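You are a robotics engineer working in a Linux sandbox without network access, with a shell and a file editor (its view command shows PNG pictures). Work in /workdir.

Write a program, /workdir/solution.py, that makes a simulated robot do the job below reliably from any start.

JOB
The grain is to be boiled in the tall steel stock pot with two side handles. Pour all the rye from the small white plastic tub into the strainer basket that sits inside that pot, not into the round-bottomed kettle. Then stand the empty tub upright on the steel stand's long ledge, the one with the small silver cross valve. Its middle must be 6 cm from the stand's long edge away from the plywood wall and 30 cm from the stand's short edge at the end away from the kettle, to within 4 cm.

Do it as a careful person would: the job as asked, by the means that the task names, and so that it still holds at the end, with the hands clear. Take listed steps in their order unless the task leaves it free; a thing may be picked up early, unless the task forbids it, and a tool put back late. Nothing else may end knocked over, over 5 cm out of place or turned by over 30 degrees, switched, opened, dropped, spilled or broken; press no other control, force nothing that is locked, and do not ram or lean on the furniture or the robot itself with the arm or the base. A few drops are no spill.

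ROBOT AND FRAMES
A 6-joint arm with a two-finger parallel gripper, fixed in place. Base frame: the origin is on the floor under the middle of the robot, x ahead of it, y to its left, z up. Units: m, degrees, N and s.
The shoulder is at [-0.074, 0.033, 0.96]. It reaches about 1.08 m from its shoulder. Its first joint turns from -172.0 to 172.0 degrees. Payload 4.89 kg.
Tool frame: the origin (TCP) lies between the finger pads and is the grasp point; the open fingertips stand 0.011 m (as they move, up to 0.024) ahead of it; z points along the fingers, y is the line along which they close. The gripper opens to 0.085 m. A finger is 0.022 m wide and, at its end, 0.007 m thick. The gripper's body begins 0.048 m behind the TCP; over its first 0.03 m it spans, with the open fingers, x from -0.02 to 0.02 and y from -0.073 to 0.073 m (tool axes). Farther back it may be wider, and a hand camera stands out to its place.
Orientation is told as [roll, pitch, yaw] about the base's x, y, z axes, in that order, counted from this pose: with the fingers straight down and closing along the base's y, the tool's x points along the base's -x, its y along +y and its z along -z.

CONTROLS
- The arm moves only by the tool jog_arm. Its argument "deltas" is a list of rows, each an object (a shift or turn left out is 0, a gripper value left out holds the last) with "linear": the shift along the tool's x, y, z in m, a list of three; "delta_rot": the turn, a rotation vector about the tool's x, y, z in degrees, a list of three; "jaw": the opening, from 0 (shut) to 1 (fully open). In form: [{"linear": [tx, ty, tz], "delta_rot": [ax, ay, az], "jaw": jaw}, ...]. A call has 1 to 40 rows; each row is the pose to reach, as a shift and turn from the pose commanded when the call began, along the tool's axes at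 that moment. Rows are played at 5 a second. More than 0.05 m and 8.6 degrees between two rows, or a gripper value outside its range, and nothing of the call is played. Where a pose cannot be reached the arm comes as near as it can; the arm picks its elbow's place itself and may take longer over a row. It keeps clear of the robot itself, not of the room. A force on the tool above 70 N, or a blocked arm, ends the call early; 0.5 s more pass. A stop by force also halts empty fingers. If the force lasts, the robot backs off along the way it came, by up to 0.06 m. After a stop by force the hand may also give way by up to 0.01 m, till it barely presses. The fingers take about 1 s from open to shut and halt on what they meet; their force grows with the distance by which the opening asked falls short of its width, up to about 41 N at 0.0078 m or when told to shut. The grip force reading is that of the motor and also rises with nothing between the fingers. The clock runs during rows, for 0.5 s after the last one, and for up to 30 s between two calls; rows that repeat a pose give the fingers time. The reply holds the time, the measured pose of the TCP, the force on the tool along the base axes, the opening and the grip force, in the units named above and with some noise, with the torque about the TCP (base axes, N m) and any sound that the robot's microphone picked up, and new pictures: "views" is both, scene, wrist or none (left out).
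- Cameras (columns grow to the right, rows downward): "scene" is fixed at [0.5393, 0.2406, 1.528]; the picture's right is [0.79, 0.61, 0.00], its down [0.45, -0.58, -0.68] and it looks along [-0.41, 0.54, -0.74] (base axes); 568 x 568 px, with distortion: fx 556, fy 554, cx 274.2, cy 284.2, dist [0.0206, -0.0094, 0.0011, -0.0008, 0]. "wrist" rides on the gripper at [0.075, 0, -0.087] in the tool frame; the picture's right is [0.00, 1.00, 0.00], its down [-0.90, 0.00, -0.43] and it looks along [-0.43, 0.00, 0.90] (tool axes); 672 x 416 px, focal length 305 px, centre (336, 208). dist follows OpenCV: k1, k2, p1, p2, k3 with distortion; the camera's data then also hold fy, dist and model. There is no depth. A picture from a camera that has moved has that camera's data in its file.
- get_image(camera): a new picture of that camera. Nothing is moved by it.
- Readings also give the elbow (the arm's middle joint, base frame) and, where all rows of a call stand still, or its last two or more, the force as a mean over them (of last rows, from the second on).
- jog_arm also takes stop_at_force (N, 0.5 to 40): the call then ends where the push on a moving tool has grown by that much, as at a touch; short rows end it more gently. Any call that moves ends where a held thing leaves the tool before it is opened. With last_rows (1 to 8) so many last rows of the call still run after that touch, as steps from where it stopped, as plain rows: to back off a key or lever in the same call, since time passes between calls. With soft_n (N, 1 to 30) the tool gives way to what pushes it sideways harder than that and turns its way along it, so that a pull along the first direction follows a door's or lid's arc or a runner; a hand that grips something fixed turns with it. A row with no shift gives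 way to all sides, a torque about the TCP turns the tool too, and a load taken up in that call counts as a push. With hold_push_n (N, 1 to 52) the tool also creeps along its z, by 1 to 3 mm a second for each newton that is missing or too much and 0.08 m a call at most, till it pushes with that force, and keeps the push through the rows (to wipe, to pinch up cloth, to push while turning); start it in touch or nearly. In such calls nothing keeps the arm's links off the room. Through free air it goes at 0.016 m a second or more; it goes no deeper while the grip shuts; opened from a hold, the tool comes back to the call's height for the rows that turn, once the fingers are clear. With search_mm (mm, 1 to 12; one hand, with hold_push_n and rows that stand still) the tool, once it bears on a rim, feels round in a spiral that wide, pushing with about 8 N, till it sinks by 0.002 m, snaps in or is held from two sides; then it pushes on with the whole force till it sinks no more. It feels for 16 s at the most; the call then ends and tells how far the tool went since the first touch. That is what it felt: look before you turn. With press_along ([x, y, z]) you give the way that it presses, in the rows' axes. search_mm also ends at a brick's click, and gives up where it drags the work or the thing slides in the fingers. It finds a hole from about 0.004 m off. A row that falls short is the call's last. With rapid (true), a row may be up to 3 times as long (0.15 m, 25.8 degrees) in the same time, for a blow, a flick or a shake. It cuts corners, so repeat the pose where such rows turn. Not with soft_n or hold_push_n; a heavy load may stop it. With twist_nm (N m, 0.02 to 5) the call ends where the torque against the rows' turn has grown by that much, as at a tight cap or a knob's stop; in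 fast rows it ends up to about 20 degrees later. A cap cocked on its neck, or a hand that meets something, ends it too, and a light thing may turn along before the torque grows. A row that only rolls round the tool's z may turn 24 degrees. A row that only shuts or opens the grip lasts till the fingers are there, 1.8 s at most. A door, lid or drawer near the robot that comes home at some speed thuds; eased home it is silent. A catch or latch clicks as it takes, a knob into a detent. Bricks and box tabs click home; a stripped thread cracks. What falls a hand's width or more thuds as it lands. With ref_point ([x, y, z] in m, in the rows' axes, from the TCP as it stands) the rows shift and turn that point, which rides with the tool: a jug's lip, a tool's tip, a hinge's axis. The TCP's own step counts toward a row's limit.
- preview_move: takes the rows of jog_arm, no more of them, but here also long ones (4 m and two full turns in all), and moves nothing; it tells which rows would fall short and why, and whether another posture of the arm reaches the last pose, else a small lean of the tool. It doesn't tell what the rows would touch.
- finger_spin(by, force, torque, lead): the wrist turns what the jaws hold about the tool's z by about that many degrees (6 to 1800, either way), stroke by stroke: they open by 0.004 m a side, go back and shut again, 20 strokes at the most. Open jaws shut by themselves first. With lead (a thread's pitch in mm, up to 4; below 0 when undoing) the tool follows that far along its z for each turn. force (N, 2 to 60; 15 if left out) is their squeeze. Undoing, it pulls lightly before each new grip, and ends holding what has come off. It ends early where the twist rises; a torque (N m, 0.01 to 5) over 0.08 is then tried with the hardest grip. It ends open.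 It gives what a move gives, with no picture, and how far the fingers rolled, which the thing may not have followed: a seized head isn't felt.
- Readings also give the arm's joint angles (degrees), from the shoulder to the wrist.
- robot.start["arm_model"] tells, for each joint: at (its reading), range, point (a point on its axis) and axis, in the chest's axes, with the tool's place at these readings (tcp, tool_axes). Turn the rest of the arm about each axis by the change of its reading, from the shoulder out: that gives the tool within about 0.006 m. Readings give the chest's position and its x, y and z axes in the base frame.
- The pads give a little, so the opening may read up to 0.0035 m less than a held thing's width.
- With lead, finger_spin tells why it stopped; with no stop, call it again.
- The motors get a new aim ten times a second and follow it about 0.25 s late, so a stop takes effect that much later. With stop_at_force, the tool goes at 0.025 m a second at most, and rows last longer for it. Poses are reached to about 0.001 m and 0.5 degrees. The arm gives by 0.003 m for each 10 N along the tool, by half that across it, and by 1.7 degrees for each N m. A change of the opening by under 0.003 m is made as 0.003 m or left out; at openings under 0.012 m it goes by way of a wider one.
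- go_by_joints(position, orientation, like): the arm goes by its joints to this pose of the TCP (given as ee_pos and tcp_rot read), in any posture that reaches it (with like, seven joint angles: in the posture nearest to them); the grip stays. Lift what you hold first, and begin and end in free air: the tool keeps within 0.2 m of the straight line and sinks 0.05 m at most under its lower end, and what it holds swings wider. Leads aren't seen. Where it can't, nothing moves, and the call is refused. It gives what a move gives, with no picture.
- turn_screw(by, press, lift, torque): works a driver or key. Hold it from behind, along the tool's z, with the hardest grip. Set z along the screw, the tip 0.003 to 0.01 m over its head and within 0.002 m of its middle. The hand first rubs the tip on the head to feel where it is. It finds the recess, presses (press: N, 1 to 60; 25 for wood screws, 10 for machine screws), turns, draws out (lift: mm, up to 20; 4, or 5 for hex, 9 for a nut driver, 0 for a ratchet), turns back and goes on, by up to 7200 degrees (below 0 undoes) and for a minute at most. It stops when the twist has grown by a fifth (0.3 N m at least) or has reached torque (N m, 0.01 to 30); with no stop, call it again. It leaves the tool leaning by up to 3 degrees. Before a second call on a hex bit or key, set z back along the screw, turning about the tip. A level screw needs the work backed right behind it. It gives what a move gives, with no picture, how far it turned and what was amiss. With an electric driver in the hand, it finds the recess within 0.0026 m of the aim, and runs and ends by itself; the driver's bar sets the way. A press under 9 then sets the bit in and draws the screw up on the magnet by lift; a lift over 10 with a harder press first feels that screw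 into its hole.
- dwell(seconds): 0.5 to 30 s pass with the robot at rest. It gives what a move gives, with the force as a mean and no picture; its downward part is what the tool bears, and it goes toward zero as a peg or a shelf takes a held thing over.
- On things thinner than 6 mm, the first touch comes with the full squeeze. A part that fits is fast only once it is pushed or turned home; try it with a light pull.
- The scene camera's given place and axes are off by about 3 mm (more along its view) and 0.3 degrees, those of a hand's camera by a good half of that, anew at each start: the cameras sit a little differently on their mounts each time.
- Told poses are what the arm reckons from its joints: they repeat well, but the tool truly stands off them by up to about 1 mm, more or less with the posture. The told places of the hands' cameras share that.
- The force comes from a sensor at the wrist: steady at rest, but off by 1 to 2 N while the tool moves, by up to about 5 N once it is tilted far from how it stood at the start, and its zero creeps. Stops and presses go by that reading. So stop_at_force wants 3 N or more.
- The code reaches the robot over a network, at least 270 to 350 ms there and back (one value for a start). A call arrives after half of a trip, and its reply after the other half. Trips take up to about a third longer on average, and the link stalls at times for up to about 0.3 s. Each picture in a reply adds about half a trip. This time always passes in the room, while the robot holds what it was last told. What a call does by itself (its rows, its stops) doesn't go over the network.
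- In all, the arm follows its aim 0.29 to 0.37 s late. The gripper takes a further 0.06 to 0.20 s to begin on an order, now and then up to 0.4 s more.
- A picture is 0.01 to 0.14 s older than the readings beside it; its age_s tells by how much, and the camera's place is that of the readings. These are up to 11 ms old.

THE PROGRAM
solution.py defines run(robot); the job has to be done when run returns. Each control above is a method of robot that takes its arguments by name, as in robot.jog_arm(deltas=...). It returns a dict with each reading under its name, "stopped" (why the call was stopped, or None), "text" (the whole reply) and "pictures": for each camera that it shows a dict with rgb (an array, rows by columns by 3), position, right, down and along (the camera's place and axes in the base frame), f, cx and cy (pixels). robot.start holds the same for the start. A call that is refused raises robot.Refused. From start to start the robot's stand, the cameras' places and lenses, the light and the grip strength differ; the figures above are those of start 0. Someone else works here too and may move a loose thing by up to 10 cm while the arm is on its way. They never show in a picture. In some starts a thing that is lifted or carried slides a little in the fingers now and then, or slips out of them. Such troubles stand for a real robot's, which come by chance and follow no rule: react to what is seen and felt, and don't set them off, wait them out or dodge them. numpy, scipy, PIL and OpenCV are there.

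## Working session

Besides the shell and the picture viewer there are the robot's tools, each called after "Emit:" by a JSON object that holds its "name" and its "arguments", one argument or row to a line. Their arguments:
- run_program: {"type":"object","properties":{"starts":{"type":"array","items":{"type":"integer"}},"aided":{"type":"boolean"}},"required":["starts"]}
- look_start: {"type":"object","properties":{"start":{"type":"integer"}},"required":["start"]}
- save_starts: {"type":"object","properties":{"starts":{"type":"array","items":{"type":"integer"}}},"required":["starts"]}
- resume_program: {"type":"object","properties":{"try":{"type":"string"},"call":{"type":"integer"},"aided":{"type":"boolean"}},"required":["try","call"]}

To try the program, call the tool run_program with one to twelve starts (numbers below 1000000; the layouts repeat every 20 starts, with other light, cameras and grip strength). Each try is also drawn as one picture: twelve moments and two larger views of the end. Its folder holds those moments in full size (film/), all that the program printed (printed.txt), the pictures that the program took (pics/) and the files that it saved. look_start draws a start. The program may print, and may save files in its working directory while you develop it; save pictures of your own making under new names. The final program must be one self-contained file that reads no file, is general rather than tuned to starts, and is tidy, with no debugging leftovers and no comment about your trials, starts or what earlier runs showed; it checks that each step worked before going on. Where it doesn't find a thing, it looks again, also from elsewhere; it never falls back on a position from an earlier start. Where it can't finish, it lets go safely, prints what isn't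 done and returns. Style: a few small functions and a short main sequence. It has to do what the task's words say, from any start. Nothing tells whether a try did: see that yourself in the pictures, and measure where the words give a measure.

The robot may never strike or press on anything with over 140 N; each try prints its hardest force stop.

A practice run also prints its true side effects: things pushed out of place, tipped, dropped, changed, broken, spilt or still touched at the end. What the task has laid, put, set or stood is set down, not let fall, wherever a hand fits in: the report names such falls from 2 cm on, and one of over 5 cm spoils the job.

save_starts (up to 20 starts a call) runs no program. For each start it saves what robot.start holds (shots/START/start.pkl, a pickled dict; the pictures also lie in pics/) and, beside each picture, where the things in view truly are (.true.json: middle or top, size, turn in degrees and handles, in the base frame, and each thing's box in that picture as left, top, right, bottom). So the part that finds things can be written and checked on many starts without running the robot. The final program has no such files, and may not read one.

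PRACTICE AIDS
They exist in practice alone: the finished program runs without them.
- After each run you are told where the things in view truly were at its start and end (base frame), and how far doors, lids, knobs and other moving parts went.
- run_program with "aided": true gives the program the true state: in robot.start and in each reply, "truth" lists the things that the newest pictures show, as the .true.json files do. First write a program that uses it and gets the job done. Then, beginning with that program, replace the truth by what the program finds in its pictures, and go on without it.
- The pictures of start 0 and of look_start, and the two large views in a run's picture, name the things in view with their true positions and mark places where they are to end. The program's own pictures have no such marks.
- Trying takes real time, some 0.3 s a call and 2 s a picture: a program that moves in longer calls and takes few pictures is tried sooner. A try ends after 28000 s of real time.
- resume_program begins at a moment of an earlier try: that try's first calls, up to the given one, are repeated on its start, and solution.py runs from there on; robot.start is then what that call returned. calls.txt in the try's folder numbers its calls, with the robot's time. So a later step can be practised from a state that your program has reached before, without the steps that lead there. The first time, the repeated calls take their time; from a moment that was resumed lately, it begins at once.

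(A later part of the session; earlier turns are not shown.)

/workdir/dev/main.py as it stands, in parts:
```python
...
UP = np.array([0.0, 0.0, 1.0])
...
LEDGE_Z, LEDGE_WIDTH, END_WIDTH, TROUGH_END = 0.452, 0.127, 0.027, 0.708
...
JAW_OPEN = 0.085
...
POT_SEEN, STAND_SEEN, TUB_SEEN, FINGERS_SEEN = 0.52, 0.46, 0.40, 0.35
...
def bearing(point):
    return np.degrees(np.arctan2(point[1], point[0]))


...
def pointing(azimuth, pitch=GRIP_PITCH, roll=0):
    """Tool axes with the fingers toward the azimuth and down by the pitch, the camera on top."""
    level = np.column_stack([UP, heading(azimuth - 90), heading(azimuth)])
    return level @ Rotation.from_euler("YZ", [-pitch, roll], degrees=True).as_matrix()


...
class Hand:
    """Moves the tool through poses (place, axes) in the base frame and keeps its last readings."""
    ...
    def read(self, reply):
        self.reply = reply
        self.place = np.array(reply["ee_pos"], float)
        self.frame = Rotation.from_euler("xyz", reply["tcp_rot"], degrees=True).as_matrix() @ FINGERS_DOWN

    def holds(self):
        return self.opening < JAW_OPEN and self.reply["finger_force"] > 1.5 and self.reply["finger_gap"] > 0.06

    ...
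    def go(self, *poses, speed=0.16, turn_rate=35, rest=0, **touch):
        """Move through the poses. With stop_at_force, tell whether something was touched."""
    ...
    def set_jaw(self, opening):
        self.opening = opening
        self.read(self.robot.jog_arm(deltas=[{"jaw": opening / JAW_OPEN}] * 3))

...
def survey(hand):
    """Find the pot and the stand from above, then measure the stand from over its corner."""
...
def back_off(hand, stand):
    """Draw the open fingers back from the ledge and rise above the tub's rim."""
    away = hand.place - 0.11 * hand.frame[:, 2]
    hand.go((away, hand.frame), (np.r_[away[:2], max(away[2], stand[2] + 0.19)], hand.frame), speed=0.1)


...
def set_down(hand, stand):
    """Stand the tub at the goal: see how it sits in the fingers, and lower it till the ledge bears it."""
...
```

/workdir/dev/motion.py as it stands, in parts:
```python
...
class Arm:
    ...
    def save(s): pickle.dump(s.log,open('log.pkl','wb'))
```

```bash
cd /workdir && cat dev/main.py && echo ------- && cat dev/suffix.py && ls runs | tail -20
```

```text
"""Pour the rye into the strainer basket, then stand the empty tub at its place on the ledge.

Things are found by fitting their outlines to the edges in the pictures. The tub is taken from
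the side, rolled over above the basket and set down by touch.
"""
import cv2
import numpy as np
from scipy.spatial.transform import Rotation, Slerp

UP = np.array([0.0, 0.0, 1.0])
FINGERS_DOWN = np.diag([-1.0, 1.0, -1.0])

# Shapes of the things (m).
LEDGE_Z, LEDGE_WIDTH, END_WIDTH, TROUGH_END = 0.452, 0.127, 0.027, 0.708
POT_Z = 0.802
POT_RINGS = ((0.200, 0.0), (0.193, 0.001), (0.178, -0.024))  # radius, height from the rim
TUB_HALF = 0.060
TUB_BEAD = (0.0415, 0.0574, 0.003)  # the rolled rim: radius, height from the middle, thickness
TUB_MOUTH = (0.0402, 0.0604)
TUB_WALL = ((0.0348, -0.057), (0.0403, 0.030))
JAW_OPEN = 0.085

# The least edge support at which a thing counts as seen.
POT_SEEN, STAND_SEEN, TUB_SEEN, FINGERS_SEEN = 0.52, 0.46, 0.40, 0.35

# Places on the stand: (along the ledge from its short edge, in from its long edge).
GOAL = (0.30, 0.06)
LANE = (0.37, -0.04)  # here the hand can rise and sink clear of the pot's handle and the kettle

GRIP_PITCH = 15  # degrees by which the fingers point down when they hold the tub upright
GRIP_WIDTH = 0.070  # a little under the tub's width, for a gentle hold
POUR_HEIGHT = 0.12  # of the hand over the pot's rim


class Trouble(Exception):
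    """A step did not work."""


class Slipped(Trouble):
    """The tub is not in the fingers."""


# ---------------------------------------------------------------- geometry

def unit(v):
    return v / np.linalg.norm(v, axis=-1, keepdims=True)


def heading(degrees):
    a = np.radians(degrees)
    return np.stack([np.cos(a), np.sin(a), np.zeros_like(a)], -1)


def bearing(point):
    return np.degrees(np.arctan2(point[1], point[0]))


def grid(*ranges):
    return np.stack(np.meshgrid(*ranges, indexing="ij"), -1).reshape(-1, len(ranges))


def pointing(azimuth, pitch=GRIP_PITCH, roll=0):
    """Tool axes with the fingers toward the azimuth and down by the pitch, the camera on top."""
    level = np.column_stack([UP, heading(azimuth - 90), heading(azimuth)])
    return level @ Rotation.from_euler("YZ", [-pitch, roll], degrees=True).as_matrix()


def on_stand(stand, along, inward, height=0.0):
    """A point given from the stand's corner; a stand is that corner and its long edge's heading."""
    return (stand[:3] + np.multiply.outer(along, heading(stand[3]))
            + np.multiply.outer(inward, heading(stand[3] + 90)) + height * UP)


def grip_azimuth(stand, point):
    """Come in steeply beside the valve, and more along the ledge where the reach is long."""
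    along = (point - stand[:3]) @ heading(stand[3])
    return stand[3] + np.interp(along, (0.33, 0.47, 0.57), (58, 50, 30))


# ---------------------------------------------------------------- fitting outlines to pictures

class View:
    """A picture that tells how well outlines in the room lie on its edges."""

    def __init__(self, picture, origin=np.zeros(3), frame=np.eye(3)):
        self.picture = picture
        self.rgb = np.asarray(picture["rgb"], np.float32)
        self.eye = (np.asarray(picture["position"], float) - origin) @ frame
        self.axes = np.array([picture[k] for k in ("right", "down", "along")], float) @ frame
        self.edges = self.thin_edges()
        self.blurred = {}

    def thin_edges(self):
        """The edges as vectors at twice their normal's angle, at most 1 long."""
        tone = cv2.GaussianBlur(np.log(self.rgb + 30), (0, 0), 0.9)
        gx, gy = (cv2.Sobel(tone, -1, *d, scale=1 / 8) for d in ((1, 0), (0, 1)))
        field = (gx * gx - gy * gy).mean(2) + 2j * (gx * gy).mean(2)
        size, angle = np.sqrt(np.abs(field)), np.angle(field) / 2
        rows, cols = np.indices(size.shape, dtype=np.float32)
        weight = size ** 2 / (size ** 2 + 0.025 ** 2)
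        for s in (-1, 1):
            weight *= size >= cv2.remap(size, cols + s * np.cos(angle), rows + s * np.sin(angle), cv2.INTER_LINEAR)
        return np.dstack([weight * np.cos(2 * angle), weight * np.sin(2 * angle)]).astype(np.float32)

    def project(self, points):
        p, local = self.picture, (points - self.eye) @ self.axes.T
        x, y = (np.clip(local[..., i] / np.maximum(local[..., 2], 1e-3), -1.5, 1.5) for i in (0, 1))
        if p.get("dist") is not None:
            k1, k2, p1, p2, k3 = p["dist"]
            r = x * x + y * y
            gain = 1 + r * (k1 + r * (k2 + r * k3))
            x, y = (x * gain + 2 * p1 * x * y + p2 * (r + 2 * x * x),
                    y * gain + 2 * p2 * x * y + p1 * (r + 2 * y * y))
        return np.float32(p["f"] * x + p["cx"]), np.float32(p.get("fy", p["f"]) * y + p["cy"])

    def support(self, points, tangents, blur):
        """For each point, near 1 where an edge runs through it along its tangent, else near 0."""
        if blur not in self.blurred:
            self.blurred[blur] = cv2.GaussianBlur(self.edges, (0, 0), blur) * float(np.sqrt(2 * np.pi) * blur)
        x, y = self.project(points)
        dx, dy = np.subtract(self.project(points + 0.001 * tangents), (x, y))
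        field = cv2.remap(self.blurred[blur], x, y, cv2.INTER_LINEAR)
        match = field[..., 0] * (dy * dy - dx * dx) - field[..., 1] * 2 * dx * dy
        return np.clip(match / (dx * dx + dy * dy + 1e-9), -0.3, 1)


def score(outline, poses, views, blur):
    """The mean edge support of an outline at each of the poses."""
    parts = np.array_split(poses, len(poses) // 2000 + 1)
    return np.concatenate([np.mean([v.support(*outline(part, v.eye), blur).mean(1) for v in views], 0)
                           for part in parts])


def refine(outline, pose, steps, views, blurs):
    """Climb to the best pose nearby, halving the steps as the edges get sharper."""
    moves = grid(*[(0, -s, s) if s else (0,) for s in steps])
    for blur in blurs:
        for _ in range(10):
            scores = score(outline, pose + moves, views, blur)
            pose = pose + moves[scores.argmax()]
            if scores.argmax() == 0:
                break
        moves = moves / 2
    return pose, scores.max()


def search(outline, poses, steps, views, blurs, least, tries=8):
    """The best fit that grows from the few best distinct poses; None if its support is too low."""
    scores, fits = score(outline, poses, views, blurs[0]), []
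    for _ in range(tries):
        seed = poses[scores.argmax()]
        fits.append(refine(outline, seed, steps, views, blurs))
        scores[np.all(np.abs(poses - seed) <= 4.1 * np.array(steps), 1)] = -np.inf
    pose, support = max(fits, key=lambda fit: fit[1])
    return pose if support >= least else None


def segments(*edges):
    """Points and tangents along straight edges, each given as (from, to, number of points)."""
    return (np.concatenate([np.linspace(a, b, n + 2)[1:-1] for a, b, n in edges]),
            np.concatenate([np.tile(unit(np.subtract(b, a)), (n, 1)) for a, b, n in edges]))


def pot_outline(poses, eye):
    """The rims of the pot and its basket; a pose is the middle of the pot's rim."""
    out = heading(np.arange(0, 360, 7.5))
    points = np.concatenate([r * out + z * UP for r, z in POT_RINGS])
    return poses[:, None] + points, np.tile(np.cross(UP, out), (len(POT_RINGS), 1))


def stand_outline(poses, eye):
    """The outer edges of the stand's top and the edges of its trough."""
    near, far = (END_WIDTH, LEDGE_WIDTH), (TROUGH_END, LEDGE_WIDTH)
    points, ways = segments(((0, 0), (0.9, 0), 40), ((0, 0), (0, 0.45), 30), (near, far, 30),
                            (near, (END_WIDTH, 0.45), 14), (far, (TROUGH_END, 0.45), 14))
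    frame = np.stack([heading(poses[:, 3]), heading(poses[:, 3] + 90)], 1)
    return poses[:, None, :3] + points @ frame, ways @ frame


def tub_outline(poses, eye):
    """The tub's rim, sides and foot; a pose is its middle and the x and y slopes of its axis."""
    middle, axis = poses[:, None, :3], unit(np.c_[poses[:, 3:], np.ones(len(poses))])[:, None]
    height = ((eye - middle) * axis).sum(-1, keepdims=True)
    toward = eye - middle - height * axis + 1e-9
    reach = np.linalg.norm(toward, axis=-1, keepdims=True)

    def around(angles):
        return (np.cos(angles) * toward + np.sin(angles) * np.cross(axis, toward)) / reach

    out = around(np.linspace(0, 2 * np.pi, 40, endpoint=False)[:, None])
    way = np.cross(axis, out)
    bead = middle + TUB_BEAD[0] * out + TUB_BEAD[1] * axis
    parts = [(bead + TUB_BEAD[2] * unit(np.cross(way, eye - bead)), way),
             (middle + TUB_MOUTH[0] * out + TUB_MOUTH[1] * axis, way)]
    (r0, h0), (r1, h1) = TUB_WALL
    limb = np.arccos(np.clip((r0 + (height - h0) * (r1 - r0) / (h1 - h0)) / reach, -1, 1))
    share = np.linspace(0, 1, 12)[:, None]
    for side in (around(limb), around(-limb)):
        foot, top = middle + r0 * side + h0 * axis, middle + r1 * side + h1 * axis
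        parts.append((foot + share * (top - foot), unit(top - foot) * np.ones_like(share)))
    front = around(0.85 * limb * (2 * share - 1))
    parts.append((middle + r0 * front + h0 * axis, np.cross(axis, front)))
    return tuple(np.concatenate(part, 1) for part in zip(*parts))


def finger_outline(poses, eye):
    """The edges of the open fingertips in the tool frame; a pose is their apparent shift."""
    inner, outer, half, tip, root = 0.0427, 0.0493, 0.011, 0.011, -0.026
    points, ways = segments(*[((x, y, tip), (x, y, root), 12) for x, y in ((half, outer), (half, inner), (-half, inner))],
                            *[((half, inner, z), (half, outer, z), 7) for z in (tip - 0.002, root)],
                            ((half, inner, tip), (-half, inner, tip), 12))
    return poses[:, None] + np.r_[points, points * (1, -1, 1)], np.r_[ways, ways * (1, -1, 1)]


# ---------------------------------------------------------------- finding things

def find_pot(view, near=np.zeros(3), within=1.1):
    span = np.arange(-within, within, 0.012)
    return search(pot_outline, grid(near[0] + span, near[1] + span, [POT_Z]), (0.006, 0.006, 0),
                  [view], (3, 2, 1.5), POT_SEEN)


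def find_stand(view, pot):
    """The stand in whose trough the pot stands."""
    along, inward, turn = grid(np.arange(0.16, 0.58, 0.012), np.arange(0.26, 0.46, 0.012), np.arange(0, 360, 2.5)).T
    corners = np.r_[pot[:2], LEDGE_Z] - along[:, None] * heading(turn) - inward[:, None] * heading(turn + 90)
    return search(stand_outline, np.c_[corners, turn], (0.005, 0.005, 0, 0.8), [view], (3, 2, 1.5, 1), STAND_SEEN, 12)


def find_tub(view, stand):
    """The middle of the tub, if it stands upright anywhere on the ledge."""
    along, inward = grid(np.arange(0, 0.9, 0.005), np.arange(0, 0.15, 0.005)).T
    poses = np.c_[on_stand(stand, along, inward, TUB_HALF), 0 * along, 0 * along]
    tub = search(tub_outline, poses, (0.002, 0.002, 0.001, 0, 0), [view], (3, 2, 1.5), TUB_SEEN)
    return None if tub is None else tub[:3]


def find_tub_in_hand(hand):
    """The middle and the axis of the tub between the fingers; None if it is not seen there."""
    ahead = unit(hand.frame[:, 2] * (1, 1, 0))
    forward, rise, slope = grid(np.arange(-0.008, 0.017, 0.002), np.arange(-0.014, 0.042, 0.002),
                                np.arange(-0.3, 0.31, 0.05)).T
    poses = np.c_[hand.place + np.outer(forward, ahead) + np.outer(rise, UP), np.outer(slope, ahead[:2])]
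    tub = search(tub_outline, poses, (0.001, 0.001, 0.001, 0.015, 0.015), [hand.look()], (4, 3, 2), TUB_SEEN, 4)
    return None if tub is None else (tub[:3], unit(np.r_[tub[3:], 1]))


def holds_rye(view, tub):
    """Whether anything dark and brown shows inside the tub's mouth."""
    ring = tub + 0.85 * TUB_MOUTH[0] * heading(np.arange(0, 360, 10)) + TUB_HALF * UP
    mask = cv2.fillConvexPoly(np.zeros(view.rgb.shape[:2], np.uint8), np.int32(np.transpose(view.project(ring))), 1)
    inside = cv2.GaussianBlur(view.rgb, (0, 0), 1)[mask > 0] + 5
    light = inside.sum(1)
    tint = inside / inside[light >= np.percentile(light, 85)].mean(0)
    return np.mean((tint[:, 0] > 1.2 * tint[:, 2]) & (tint.mean(1) < 0.45)) > 0.01


# ---------------------------------------------------------------- the hand

class Hand:
    """Moves the tool through poses (place, axes) in the base frame and keeps its last readings."""

    def __init__(self, robot):
        self.robot = robot
        self.opening = JAW_OPEN
        self.camera_shift = np.zeros(3)
        self.read(robot.start)

    def read(self, reply):
        self.reply = reply
        self.place = np.array(reply["ee_pos"], float)
        self.frame = Rotation.from_euler("xyz", reply["tcp_rot"], degrees=True).as_matrix() @ FINGERS_DOWN

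    def holds(self):
        return self.opening < JAW_OPEN and self.reply["finger_force"] > 1.5 and self.reply["finger_gap"] > 0.06

    def look(self):
        return View(self.robot.get_image(camera="wrist")["pictures"]["wrist"], self.frame @ self.camera_shift)

    def calibrate(self):
        """Learn from the open fingers in the picture how the camera sits on its mount."""
        view = View(self.robot.get_image(camera="wrist")["pictures"]["wrist"], self.place, self.frame)
        shifts = grid(*[np.arange(-0.009, 0.0091, 0.001)] * 3)
        shift = search(finger_outline, shifts, (0.0005,) * 3, [view], (2, 1.5, 1), FINGERS_SEEN, 3)
        if shift is not None:
            self.camera_shift = shift

    def rows(self, poses, speed, turn_rate, rest):
        """Rows through the poses at an even pace, eased at the ends and corners."""
        shifts = np.array([np.zeros(3)] + [(place - self.place) @ self.frame for place, _ in poses])
        turns = Rotation.from_matrix([np.eye(3)] + [self.frame.T @ frame for _, frame in poses])
        spans = np.maximum(np.linalg.norm(np.diff(shifts, axis=0), axis=1) / speed,
                           np.degrees((turns[:-1].inv() * turns[1:]).magnitude()) / turn_rate)
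        times = np.r_[0, np.cumsum(spans + 1e-3)]
        ticks = np.linspace(0, times[-1], min(int(5 * times[-1]) + 2, 39 - rest))
        path = np.column_stack([np.interp(ticks, times, s) for s in shifts.T]
                               + [Slerp(times, turns)(ticks).as_rotvec(degrees=True)])
        path = np.pad(path, ((1, 2 + rest), (0, 0)), "edge")
        return [{"linear": row[:3].tolist(), "delta_rot": row[3:].tolist()}
                for row in (path[:-2] + path[1:-1] + path[2:]) / 3]

    def go(self, *poses, speed=0.16, turn_rate=35, rest=0, **touch):
        """Move through the poses. With stop_at_force, tell whether something was touched."""
        held = self.holds()
        self.read(self.robot.jog_arm(deltas=self.rows(poses, speed, turn_rate, rest), **touch))
        if held and not self.holds():
            raise Slipped("the tub slipped out of the fingers")
        if not touch and np.linalg.norm(self.place - poses[-1][0]) > 0.012:
            raise Trouble(f"the arm fell short ({self.reply['stopped']})")
        return bool(self.reply["stopped"])

    def swing(self, place, frame):
        """Go by the joints into the posture with the wrist above the hand."""
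        angles = Rotation.from_matrix(frame @ FINGERS_DOWN).as_euler("xyz", degrees=True)
        self.read(self.robot.go_by_joints(position=place.tolist(), orientation=angles.tolist(),
                                          like=[float(bearing(place)) - 30, 20, 0, 100, -40, -35, -70]))

    def set_jaw(self, opening):
        self.opening = opening
        self.read(self.robot.jog_arm(deltas=[{"jaw": opening / JAW_OPEN}] * 3))

    def firm_up(self, least):
        """Close a little more if the grip has gone slack."""
        if self.holds() and self.reply["finger_force"] < least:
            self.set_jaw(self.opening - 0.0032)


# ---------------------------------------------------------------- the steps of the job

def survey(hand):
    """Find the pot and the stand from above, then measure the stand from over its corner."""
    glimpses = [find_pot(View(hand.robot.start["pictures"][camera])) for camera in ("scene", "wrist")]
    toward = bearing(next((pot for pot in glimpses if pot is not None), hand.place))
    for aside in (0, 12, -12, 30, -30, 55):
        try:
            hand.swing(0.53 * heading(toward + aside - 35) + 1.0 * UP, pointing(toward + aside + 6, 30))
        except hand.robot.Refused:
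            continue
        hand.calibrate()
        overview = hand.look()
        pot = find_pot(overview)
        stand = None if pot is None else find_stand(overview, pot)
        if stand is None:
            continue
        back = hand.place, hand.frame
        hand.go((on_stand(stand, 0.06, -0.08, 0.35), pointing(stand[3] + 50, 42)))
        close = hand.look()
        stand, support = refine(stand_outline, stand, (0.004, 0.004, 0.004, 0.5), [overview, close], (3, 2, 1.5, 1))
        if support >= STAND_SEEN:
            return pot, stand
        hand.go(back)
    raise Trouble("the pot and the stand were not found")


def inspect(hand, stand, guess):
    """Find the tub and look down into it; return its middle and whether there is rye in it."""
    for along in (0.45, 0.3, 0.55, 0.2, 0.45):
        aim = on_stand(stand, along, GOAL[1], TUB_HALF) if guess is None else guess
        azimuth = grip_azimuth(stand, aim) - 5
        hand.go((aim - 0.10 * heading(azimuth) + 0.135 * UP, pointing(azimuth, 42)))
        view = hand.look()
        guess = find_tub(view, stand)
        if guess is not None and np.linalg.norm(guess - aim) < 0.025:
            return guess, holds_rye(view, guess)
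    raise Trouble("the tub was not found upright on the ledge")


def back_off(hand, stand):
    """Draw the open fingers back from the ledge and rise above the tub's rim."""
    away = hand.place - 0.11 * hand.frame[:, 2]
    hand.go((away, hand.frame), (np.r_[away[:2], max(away[2], stand[2] + 0.19)], hand.frame), speed=0.1)


def reach(hand, stand, tub):
    """Bring the open fingers round the tub, looking on the way; False if it has gone from its place."""
    frame = pointing(grip_azimuth(stand, tub))
    outside = tub - 0.15 * frame[:, 2]
    hand.go((outside + 0.09 * UP, frame), (outside, frame))
    for short in (0.065, 0.0):
        seen = find_tub(hand.look(), stand)
        if seen is None or np.linalg.norm(seen - tub) > 0.012:
            return False
        tub = seen
        hand.go((tub - short * frame[:, 2] + 0.002 * UP, frame), speed=0.07)
    seen = find_tub_in_hand(hand)
    return seen is not None and np.linalg.norm(seen[0] - hand.place) < 0.009


def pick_up(hand, stand, tub):
    """Take the tub from the side and lift it off the ledge; False if it was not there to take."""
    if not reach(hand, stand, tub):
        return False
    hand.set_jaw(GRIP_WIDTH)
    if not hand.holds():
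        return False
    hand.firm_up(14)
    hand.go((hand.place + 0.015 * UP, hand.frame), speed=0.04)
    return True


def lane(stand, height):
    return np.r_[on_stand(stand, *LANE)[:2], height], pointing(stand[3] + 50)


def pour(hand, stand, pot):
    """Carry the tub over the basket, roll it over till it has run out and bring it back upright."""
    moved = find_pot(View(hand.robot.get_image(camera="scene")["pictures"]["scene"]), pot, 0.13)
    if moved is not None and np.linalg.norm(moved - pot) > 0.025:
        pot = moved
    azimuth, height = bearing(pot) + 8, pot[2] + POUR_HEIGHT
    spot = pot + 0.04 * heading(azimuth + 90) + POUR_HEIGHT * UP
    hand.go((hand.place + 0.06 * UP, hand.frame), lane(stand, stand[2] + 0.21), lane(stand, height),
            (spot, pointing(azimuth)))
    hand.firm_up(12)
    hand.go((spot, pointing(azimuth, 0, 75)))
    hand.go((spot, pointing(azimuth, 0, 145)), turn_rate=20, rest=6)
    hand.go((spot, pointing(azimuth, 0, 75)), (spot, pointing(azimuth)), turn_rate=41)
    hand.firm_up(5)


def set_down(hand, stand):
    """Stand the tub at the goal: see how it sits in the fingers, and lower it till the ledge bears it."""
    goal = on_stand(stand, GOAL[0] + 0.005, GOAL[1], TUB_HALF)
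    frame = pointing(grip_azimuth(stand, goal))
    way = [lane(stand, hand.place[2]), lane(stand, stand[2] + 0.21)] if hand.place[2] > stand[2] + 0.25 else []
    hand.go(*way, (goal + 0.07 * UP, frame), (goal + 0.025 * UP, frame))
    touched = False
    for _ in range(5):
        middle, axis = find_tub_in_hand(hand) or (hand.place, UP)
        if middle[2] - goal[2] < (0.006 if touched else 0.0005):
            break
        righting = Rotation.from_rotvec(np.cross(axis, UP))
        place, frame = goal + righting.apply(hand.place - middle), righting.as_matrix() @ hand.frame
        hand.go((place + 0.008 * UP, frame), speed=0.06)
        lowest = max(place[2] - 0.008, stand[2] + 0.018)
        touched = hand.go((np.r_[place[:2], lowest], frame), speed=0.012, stop_at_force=4)
    hand.set_jaw(JAW_OPEN)


def do_job(hand, todo):
    """Work round by round until a look at the tub shows that nothing is left to do."""
    pot, stand = survey(hand)
    hand.stand = stand
    tub, poured = find_tub(hand.look(), stand), False
    for _ in range(8):
        tub, has_rye = inspect(hand, stand, tub)
        miss = np.linalg.norm((tub - on_stand(stand, *GOAL))[:2])
        todo[:] = ["pour the rye"] * bool(has_rye or not poured) + ["stand the tub at its place"] * bool(miss > 0.02)
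        if not todo:
            return
        try:
            if pick_up(hand, stand, tub):
                if has_rye or not poured:
                    pour(hand, stand, pot)
                    poured = True
                set_down(hand, stand)
                tub = on_stand(stand, *GOAL, TUB_HALF)
        except Slipped as trouble:
            print(trouble)
        if hand.opening < JAW_OPEN:
            hand.set_jaw(JAW_OPEN)
        back_off(hand, stand)
    raise Trouble("too many attempts")


def run(robot):
    hand, todo = Hand(robot), ["pour the rye", "stand the tub at its place"]
    try:
        do_job(hand, todo)
        print("Done: the rye is poured and the empty tub stands at its place.")
    except (Trouble, robot.Refused) as trouble:
        print(f"Not done: {', '.join(todo)}; {trouble}.")
-------


# ---- practice logging
import pickle, time
_run, _refine, _search = run, refine, search
_LOG, _TXT = [], []
def search(outline, poses, steps, views, blurs, least, tries=8):
    t=time.process_time(); p=_search(outline, poses, steps, views, blurs, -1, tries)
    s=score(outline,p[None],views,blurs[-1])[0]
    _TXT.append('   %s %.2f %s cpu %.1f'%(outline.__name__, s, np.round(p,4).tolist(), time.process_time()-t))
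    return p if s>=least else None
class _Rec:
    def __init__(s, r): s._r=r; s.start=r.start; s.Refused=r.Refused
    def __getattr__(s, n):
        def f(**k):
            import sys
            fr=sys._getframe(1); st=[]
            while fr and len(st)<4: st.append(fr.f_code.co_name); fr=fr.f_back
            r=getattr(s._r,n)(**k); _LOG.append((n,st,r))
            _TXT.append('%s %s '%(n,'<'.join(st[:3]))+' '.join(str(r.get(q)) for q in ('clock','ee_pos','finger_gap','finger_force','joint angles','stopped')))
            return r
        return f
def run(robot):
    try: _run(_Rec(robot))
    finally:
        pickle.dump(_LOG,open('log.pkl','wb')); open('log.txt','w').write('\n'.join(_TXT)+'\n')
002_start12
004_start0
005_start1
005_start10
005_start11
005_start12
005_start2
005_start3
005_start4
005_start5
005_start6
005_start7
005_start8
005_start9
```

```bash
cd /workdir && python - <<'E'
s=open('dev/main.py').read()
s=s.replace('POT_SEEN, STAND_SEEN, TUB_SEEN, FINGERS_SEEN = 0.52, 0.46, 0.40, 0.35','POT_SEEN, STAND_SEEN, TUB_SEEN, HELD_TUB_SEEN, FINGERS_SEEN = 0.52, 0.46, 0.45, 0.52, 0.40')
s=s.replace('(4, 3, 2), TUB_SEEN, 4)','(4, 3, 2), HELD_TUB_SEEN, 4)')
s=s.replace('''def do_job(hand, todo):
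    """Work round by round until a look at the tub shows that nothing is left to do."""
    pot, stand = survey(hand)
    hand.stand = stand
''','''def let_go(hand, stand):
    """After trouble: stand the tub on the ledge if it is still held, and draw the hand clear."""
    try:
        if hand.holds():
            hand.go((hand.place + 0.01 * UP, pointing(bearing(hand.frame[:, 2]))))
            set_down(hand, stand)
        if hand.place[2] < LEDGE_Z + 0.15:
            hand.set_jaw(JAW_OPEN)
            back_off(hand, stand)
    except (Trouble, hand.robot.Refused) as trouble:
        print(f"The hand could not be drawn clear: {trouble}.")


def do_job(hand, pot, stand, todo):
    """Work round by round until a look at the tub shows that nothing is left to do."""
''')
s=s.replace('''    hand, todo = Hand(robot), ["pour the rye", "stand the tub at its place"]
    try:
        do_job(hand, todo)
''','''    hand, stand, todo = Hand(robot), None, ["pour the rye", "stand the tub at its place"]
    try:
        pot, stand = survey(hand)
        do_job(hand, pot, stand, todo)
''')
s=s.replace('''    except (Trouble, robot.Refused) as trouble:
        print(f"Not done''','''    except (Trouble, robot.Refused) as trouble:
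        if stand is not None:
            let_go(hand, stand)
        print(f"Not done''')
open('dev/main.py','w').write(s)
E
cat dev/main.py dev/suffix.py > solution.py; python -c "import ast;ast.parse(open('solution.py').read())"
```

```text
(no output)
```

Emit:
{"name": "run_program", "arguments": {
  "starts": [2]
}}

```text
start 2: the program ran to its end; ended at 76 s after 30 calls; force stops 0; side effects: none; picture: runs/007_start2/film.png
truly, at the start (base frame, m): rye tub middle [0.422, 0.738, 0.512], turned -45.0 degrees; big strainer basket middle [0.056, 0.783, 0.552], turned -45.0 degrees
truly, at the end (base frame, m): rye tub middle [0.31, 0.618, 0.512], turned -26.0 degrees; big strainer basket middle [0.056, 0.783, 0.552], turned -45.0 degrees; kettle stand ledge top [0.422, 0.738, 0.452], turned -45.0 degrees; small cross valve middle [0.216, 0.525, 0.508], turned to 0.0 degrees (shut 0.0, open 180.0); big stock pot middle [0.056, 0.783, 0.564], turned -12.0 degrees
truly, parts that move: small cross valve turns from 0 (shut) to 180 (open) degrees: 0 at the start, 0 to 0 on the way, 0 at the end; red steam valve turns from 0 (shut) to 180 (open) degrees: 0 at the start, 0 to 0 on the way, 0 at the end; basket bail turns from 0 (shut) to 180 (open) degrees: -0 at the start, -0 to -0 on the way, -0 at the end
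Done: the rye is poured and the empty tub stands at its place.
```

```bash
cd /workdir && cat runs/007_start2/log.txt | cut -c1-210; ls runs/007_start2 runs/007_start2/pics runs/007_start2/film
```

```text
   pot_outline 0.55 [0.04, 0.7735, 0.802] cpu 1.0
   pot_outline 0.45 [0.0535, 0.781, 0.802] cpu 0.8
go_by_joints swing<survey<run 5.3 [0.3262, 0.4176, 1.0002] 0.0853 0.1 [14.1, 12.6, 0.0, 112.1, -37.0, -31.6, -68.7] None
get_image calibrate<survey<run None None None None None None
   finger_outline 0.68 [-0.0, 0.0016, 0.0021] cpu 0.2
get_image look<survey<run None None None None None None
   pot_outline 0.82 [0.0535, 0.7825, 0.802] cpu 0.8
   stand_outline 0.58 [0.1357, 0.3606, 0.452, 45.0] cpu 1.8
jog_arm go<survey<run 11.9 [0.2346, 0.3463, 0.8016] 0.0853 0.0 [9.6, 25.7, 0.0, 134.8, -14.4, -42.5, -83.3] None
get_image look<survey<run None None None None None None
get_image look<do_job<run None None None None None None
   tub_outline 0.74 [0.4225, 0.7415, 0.509, 0.0, 0.0] cpu 0.3
jog_arm go<inspect<do_job 17.0 [0.4225, 0.641, 0.645] 0.0853 0.1 [38.7, 63.7, 0.0, 72.7, -8.3, -54.9, -38.9] None
get_image look<inspect<do_job None None None None None None
   tub_outline 0.80 [0.422, 0.7374, 0.513, 0.0, 0.0] cpu 0.3
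jog_arm go<reach<pick_up 20.5 [0.435, 0.5927, 0.5512] 0.0853 0.1 [27.8, 77.1, 0.0, 79.0, 31.9, -27.2, -31.4] None
get_image look<reach<pick_up None None None None None None
   tub_outline 0.75 [0.4219, 0.7367, 0.513, 0.0, 0.0] cpu 0.3
jog_arm go<reach<pick_up 24.1 [0.4273, 0.6744, 0.5316] 0.0853 0.0 [35.5, 81.8, 0.0, 67.8, 31.7, -33.7, -23.5] None
get_image look<reach<pick_up None None None None None None
   tub_outline 0.77 [0.4219, 0.7372, 0.5125, 0.0, 0.0] cpu 0.2
jog_arm go<reach<pick_up 27.1 [0.4221, 0.7373, 0.5145] 0.0853 0.0 [40.6, 87.1, 0.0, 55.9, 28.5, -38.3, -20.0] None
get_image look<find_tub_in_hand<reach None None None None None None
   tub_outline 0.69 [0.4216, 0.7368, 0.5127, 0.0038, -0.0] cpu 0.3
jog_arm set_jaw<pick_up<do_job 30.6 [0.4222, 0.7369, 0.5149] 0.0765 18.7 [40.6, 87.1, 0.0, 56.1, 28.5, -38.3, -20.0] None
jog_arm go<pick_up<do_job 32.3 [0.4219, 0.737, 0.5298] 0.0765 18.1 [40.6, 85.1, 0.0, 57.8, 28.4, -38.3, -20.0] None
get_image pour<do_job<run None None None None None None
   pot_outline 0.55 [0.0405, 0.774, 0.802] cpu 0.1
jog_arm go<pour<do_job 40.2 [0.0129, 0.7802, 0.9218] 0.0747 15.9 [79.0, 34.4, 0.0, 91.3, 20.0, -75.3, -4.4] None
jog_arm go<pour<do_job 43.7 [0.0144, 0.7795, 0.9217] 0.0747 16.0 [78.7, 36.0, 0.0, 100.0, 45.8, -74.9, 75.2] None
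jog_arm go<pour<do_job 49.9 [0.0138, 0.7795, 0.922] 0.0747 15.4 [78.8, 35.9, 0.0, 100.0, 45.8, -74.9, 144.6] None
jog_arm go<pour<do_job 54.8 [0.0135, 0.7796, 0.9227] 0.0747 15.4 [78.8, 34.3, 0.0, 91.6, 20.6, -75.0, -3.7] None
jog_arm go<set_down<do_job 62.0 [0.3079, 0.6191, 0.5365] 0.0745 13.9 [36.7, 76.8, 0.0, 86.1, 39.2, -28.1, -30.6] None
get_image look<find_tub_in_hand<set_down None None None None None None
   tub_outline 0.74 [0.307, 0.6225, 0.5372, 0.0039, -0.0112] cpu 0.4
jog_arm go<set_down<do_job 64.7 [0.3092, 0.6139, 0.519] 0.0745 14.2 [36.2, 78.9, 0.0, 84.6, 38.4, -27.9, -32.0] None
jog_arm go<set_down<do_job 66.8 [0.31, 0.6146, 0.5117] 0.0745 14.5 [36.2, 79.9, 0.0, 83.6, 38.5, -27.9, -32.0] stopped in row 7: the force on the tool changed by as much as was asked; the commanded pose now lie
get_image look<find_tub_in_hand<set_down None None None None None None
   tub_outline 0.76 [0.3094, 0.6178, 0.5124, 0.0, -0.0038] cpu 0.3
jog_arm set_jaw<set_down<do_job 69.6 [0.31, 0.6146, 0.5117] 0.0853 0.2 [36.2, 79.9, 0.0, 83.6, 38.5, -27.9, -32.0] None
jog_arm go<back_off<do_job 73.1 [0.3334, 0.5111, 0.6425] 0.0853 0.1 [23.0, 65.2, 0.0, 98.7, 16.4, -18.6, -56.3] None
jog_arm go<inspect<do_job 75.3 [0.3188, 0.5159, 0.6482] 0.0853 0.0 [32.3, 54.5, 0.0, 100.4, -0.9, -47.6, -56.1] None
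get_image look<inspect<do_job None None None None None None
   tub_outline 0.83 [0.3096, 0.6174, 0.5127, 0.0, 0.0] cpu 0.2
runs/007_start2:
calls.txt
film
film.png
log.pkl
log.txt
pics
printed.txt
solution.py

runs/007_start2/film:
00_0s.png
01_5s.png
02_12s.png
03_17s.png
04_24s.png
05_31s.png
06_40s.png
07_50s.png
08_62s.png
09_67s.png
10_73s.png
11_76s.png

runs/007_start2/pics:
000_scene.json
000_scene.png
000_wrist.json
000_wrist.png
003_wrist.json
003_wrist.png
004_wrist.json
004_wrist.png
007_wrist.json
007_wrist.png
008_wrist.json
008_wrist.png
011_wrist.json
011_wrist.png
013_wrist.json
013_wrist.png
016_wrist.json
016_wrist.png
018_wrist.json
018_wrist.png
022_scene.json
022_scene.png
031_wrist.json
031_wrist.png
034_wrist.json
034_wrist.png
040_wrist.json
040_wrist.png
```

View /workdir/runs/007_start2/film.png

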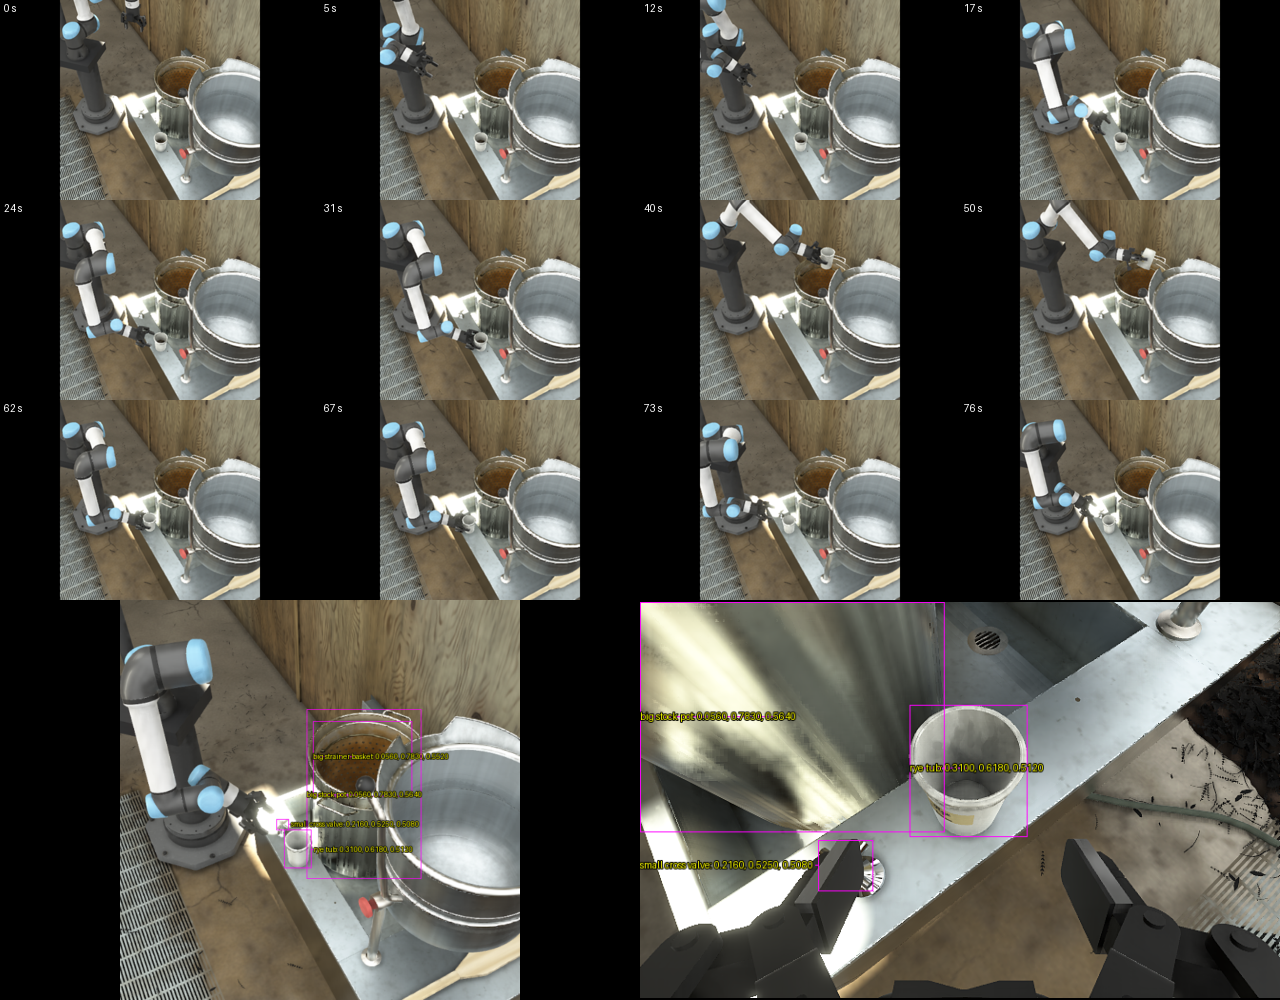

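```bash
cd /workdir && cat dev/sheet.py; python - <<'E'
import sys; sys.path.insert(0,'dev')
from PIL import Image
import numpy as np
ims=[Image.open(f'runs/007_start2/pics/{n}_wrist.png').convert('RGB') for n in ('007','011','031','040')]
W=Image.new('RGB',(672*2,416*2))
for i,im in enumerate(ims): W.paste(im,((i%2)*672,(i//2)*416))
W.save('/tmp/a.png')
E
```

```text
import sys
from common import *
def sheet(ims,cols=3,scale=1,out='/tmp/a.png',names=None):
    ims=[cv2.resize(i,None,fx=scale,fy=scale,interpolation=cv2.INTER_AREA if scale<1 else cv2.INTER_CUBIC) for i in ims]
    h=max(i.shape[0] for i in ims);w=max(i.shape[1] for i in ims)
    W=np.zeros((h*((len(ims)+cols-1)//cols),w*cols,3),np.uint8)
    for j,i in enumerate(ims):
        i=i.copy()
        if names: cv2.putText(i,str(names[j]),(4,16),0,.55,(255,255,0),2)
        W[(j//cols)*h:(j//cols)*h+i.shape[0],(j%cols)*w:(j%cols)*w+i.shape[1]]=i
    Image.fromarray(W).save(out)
```

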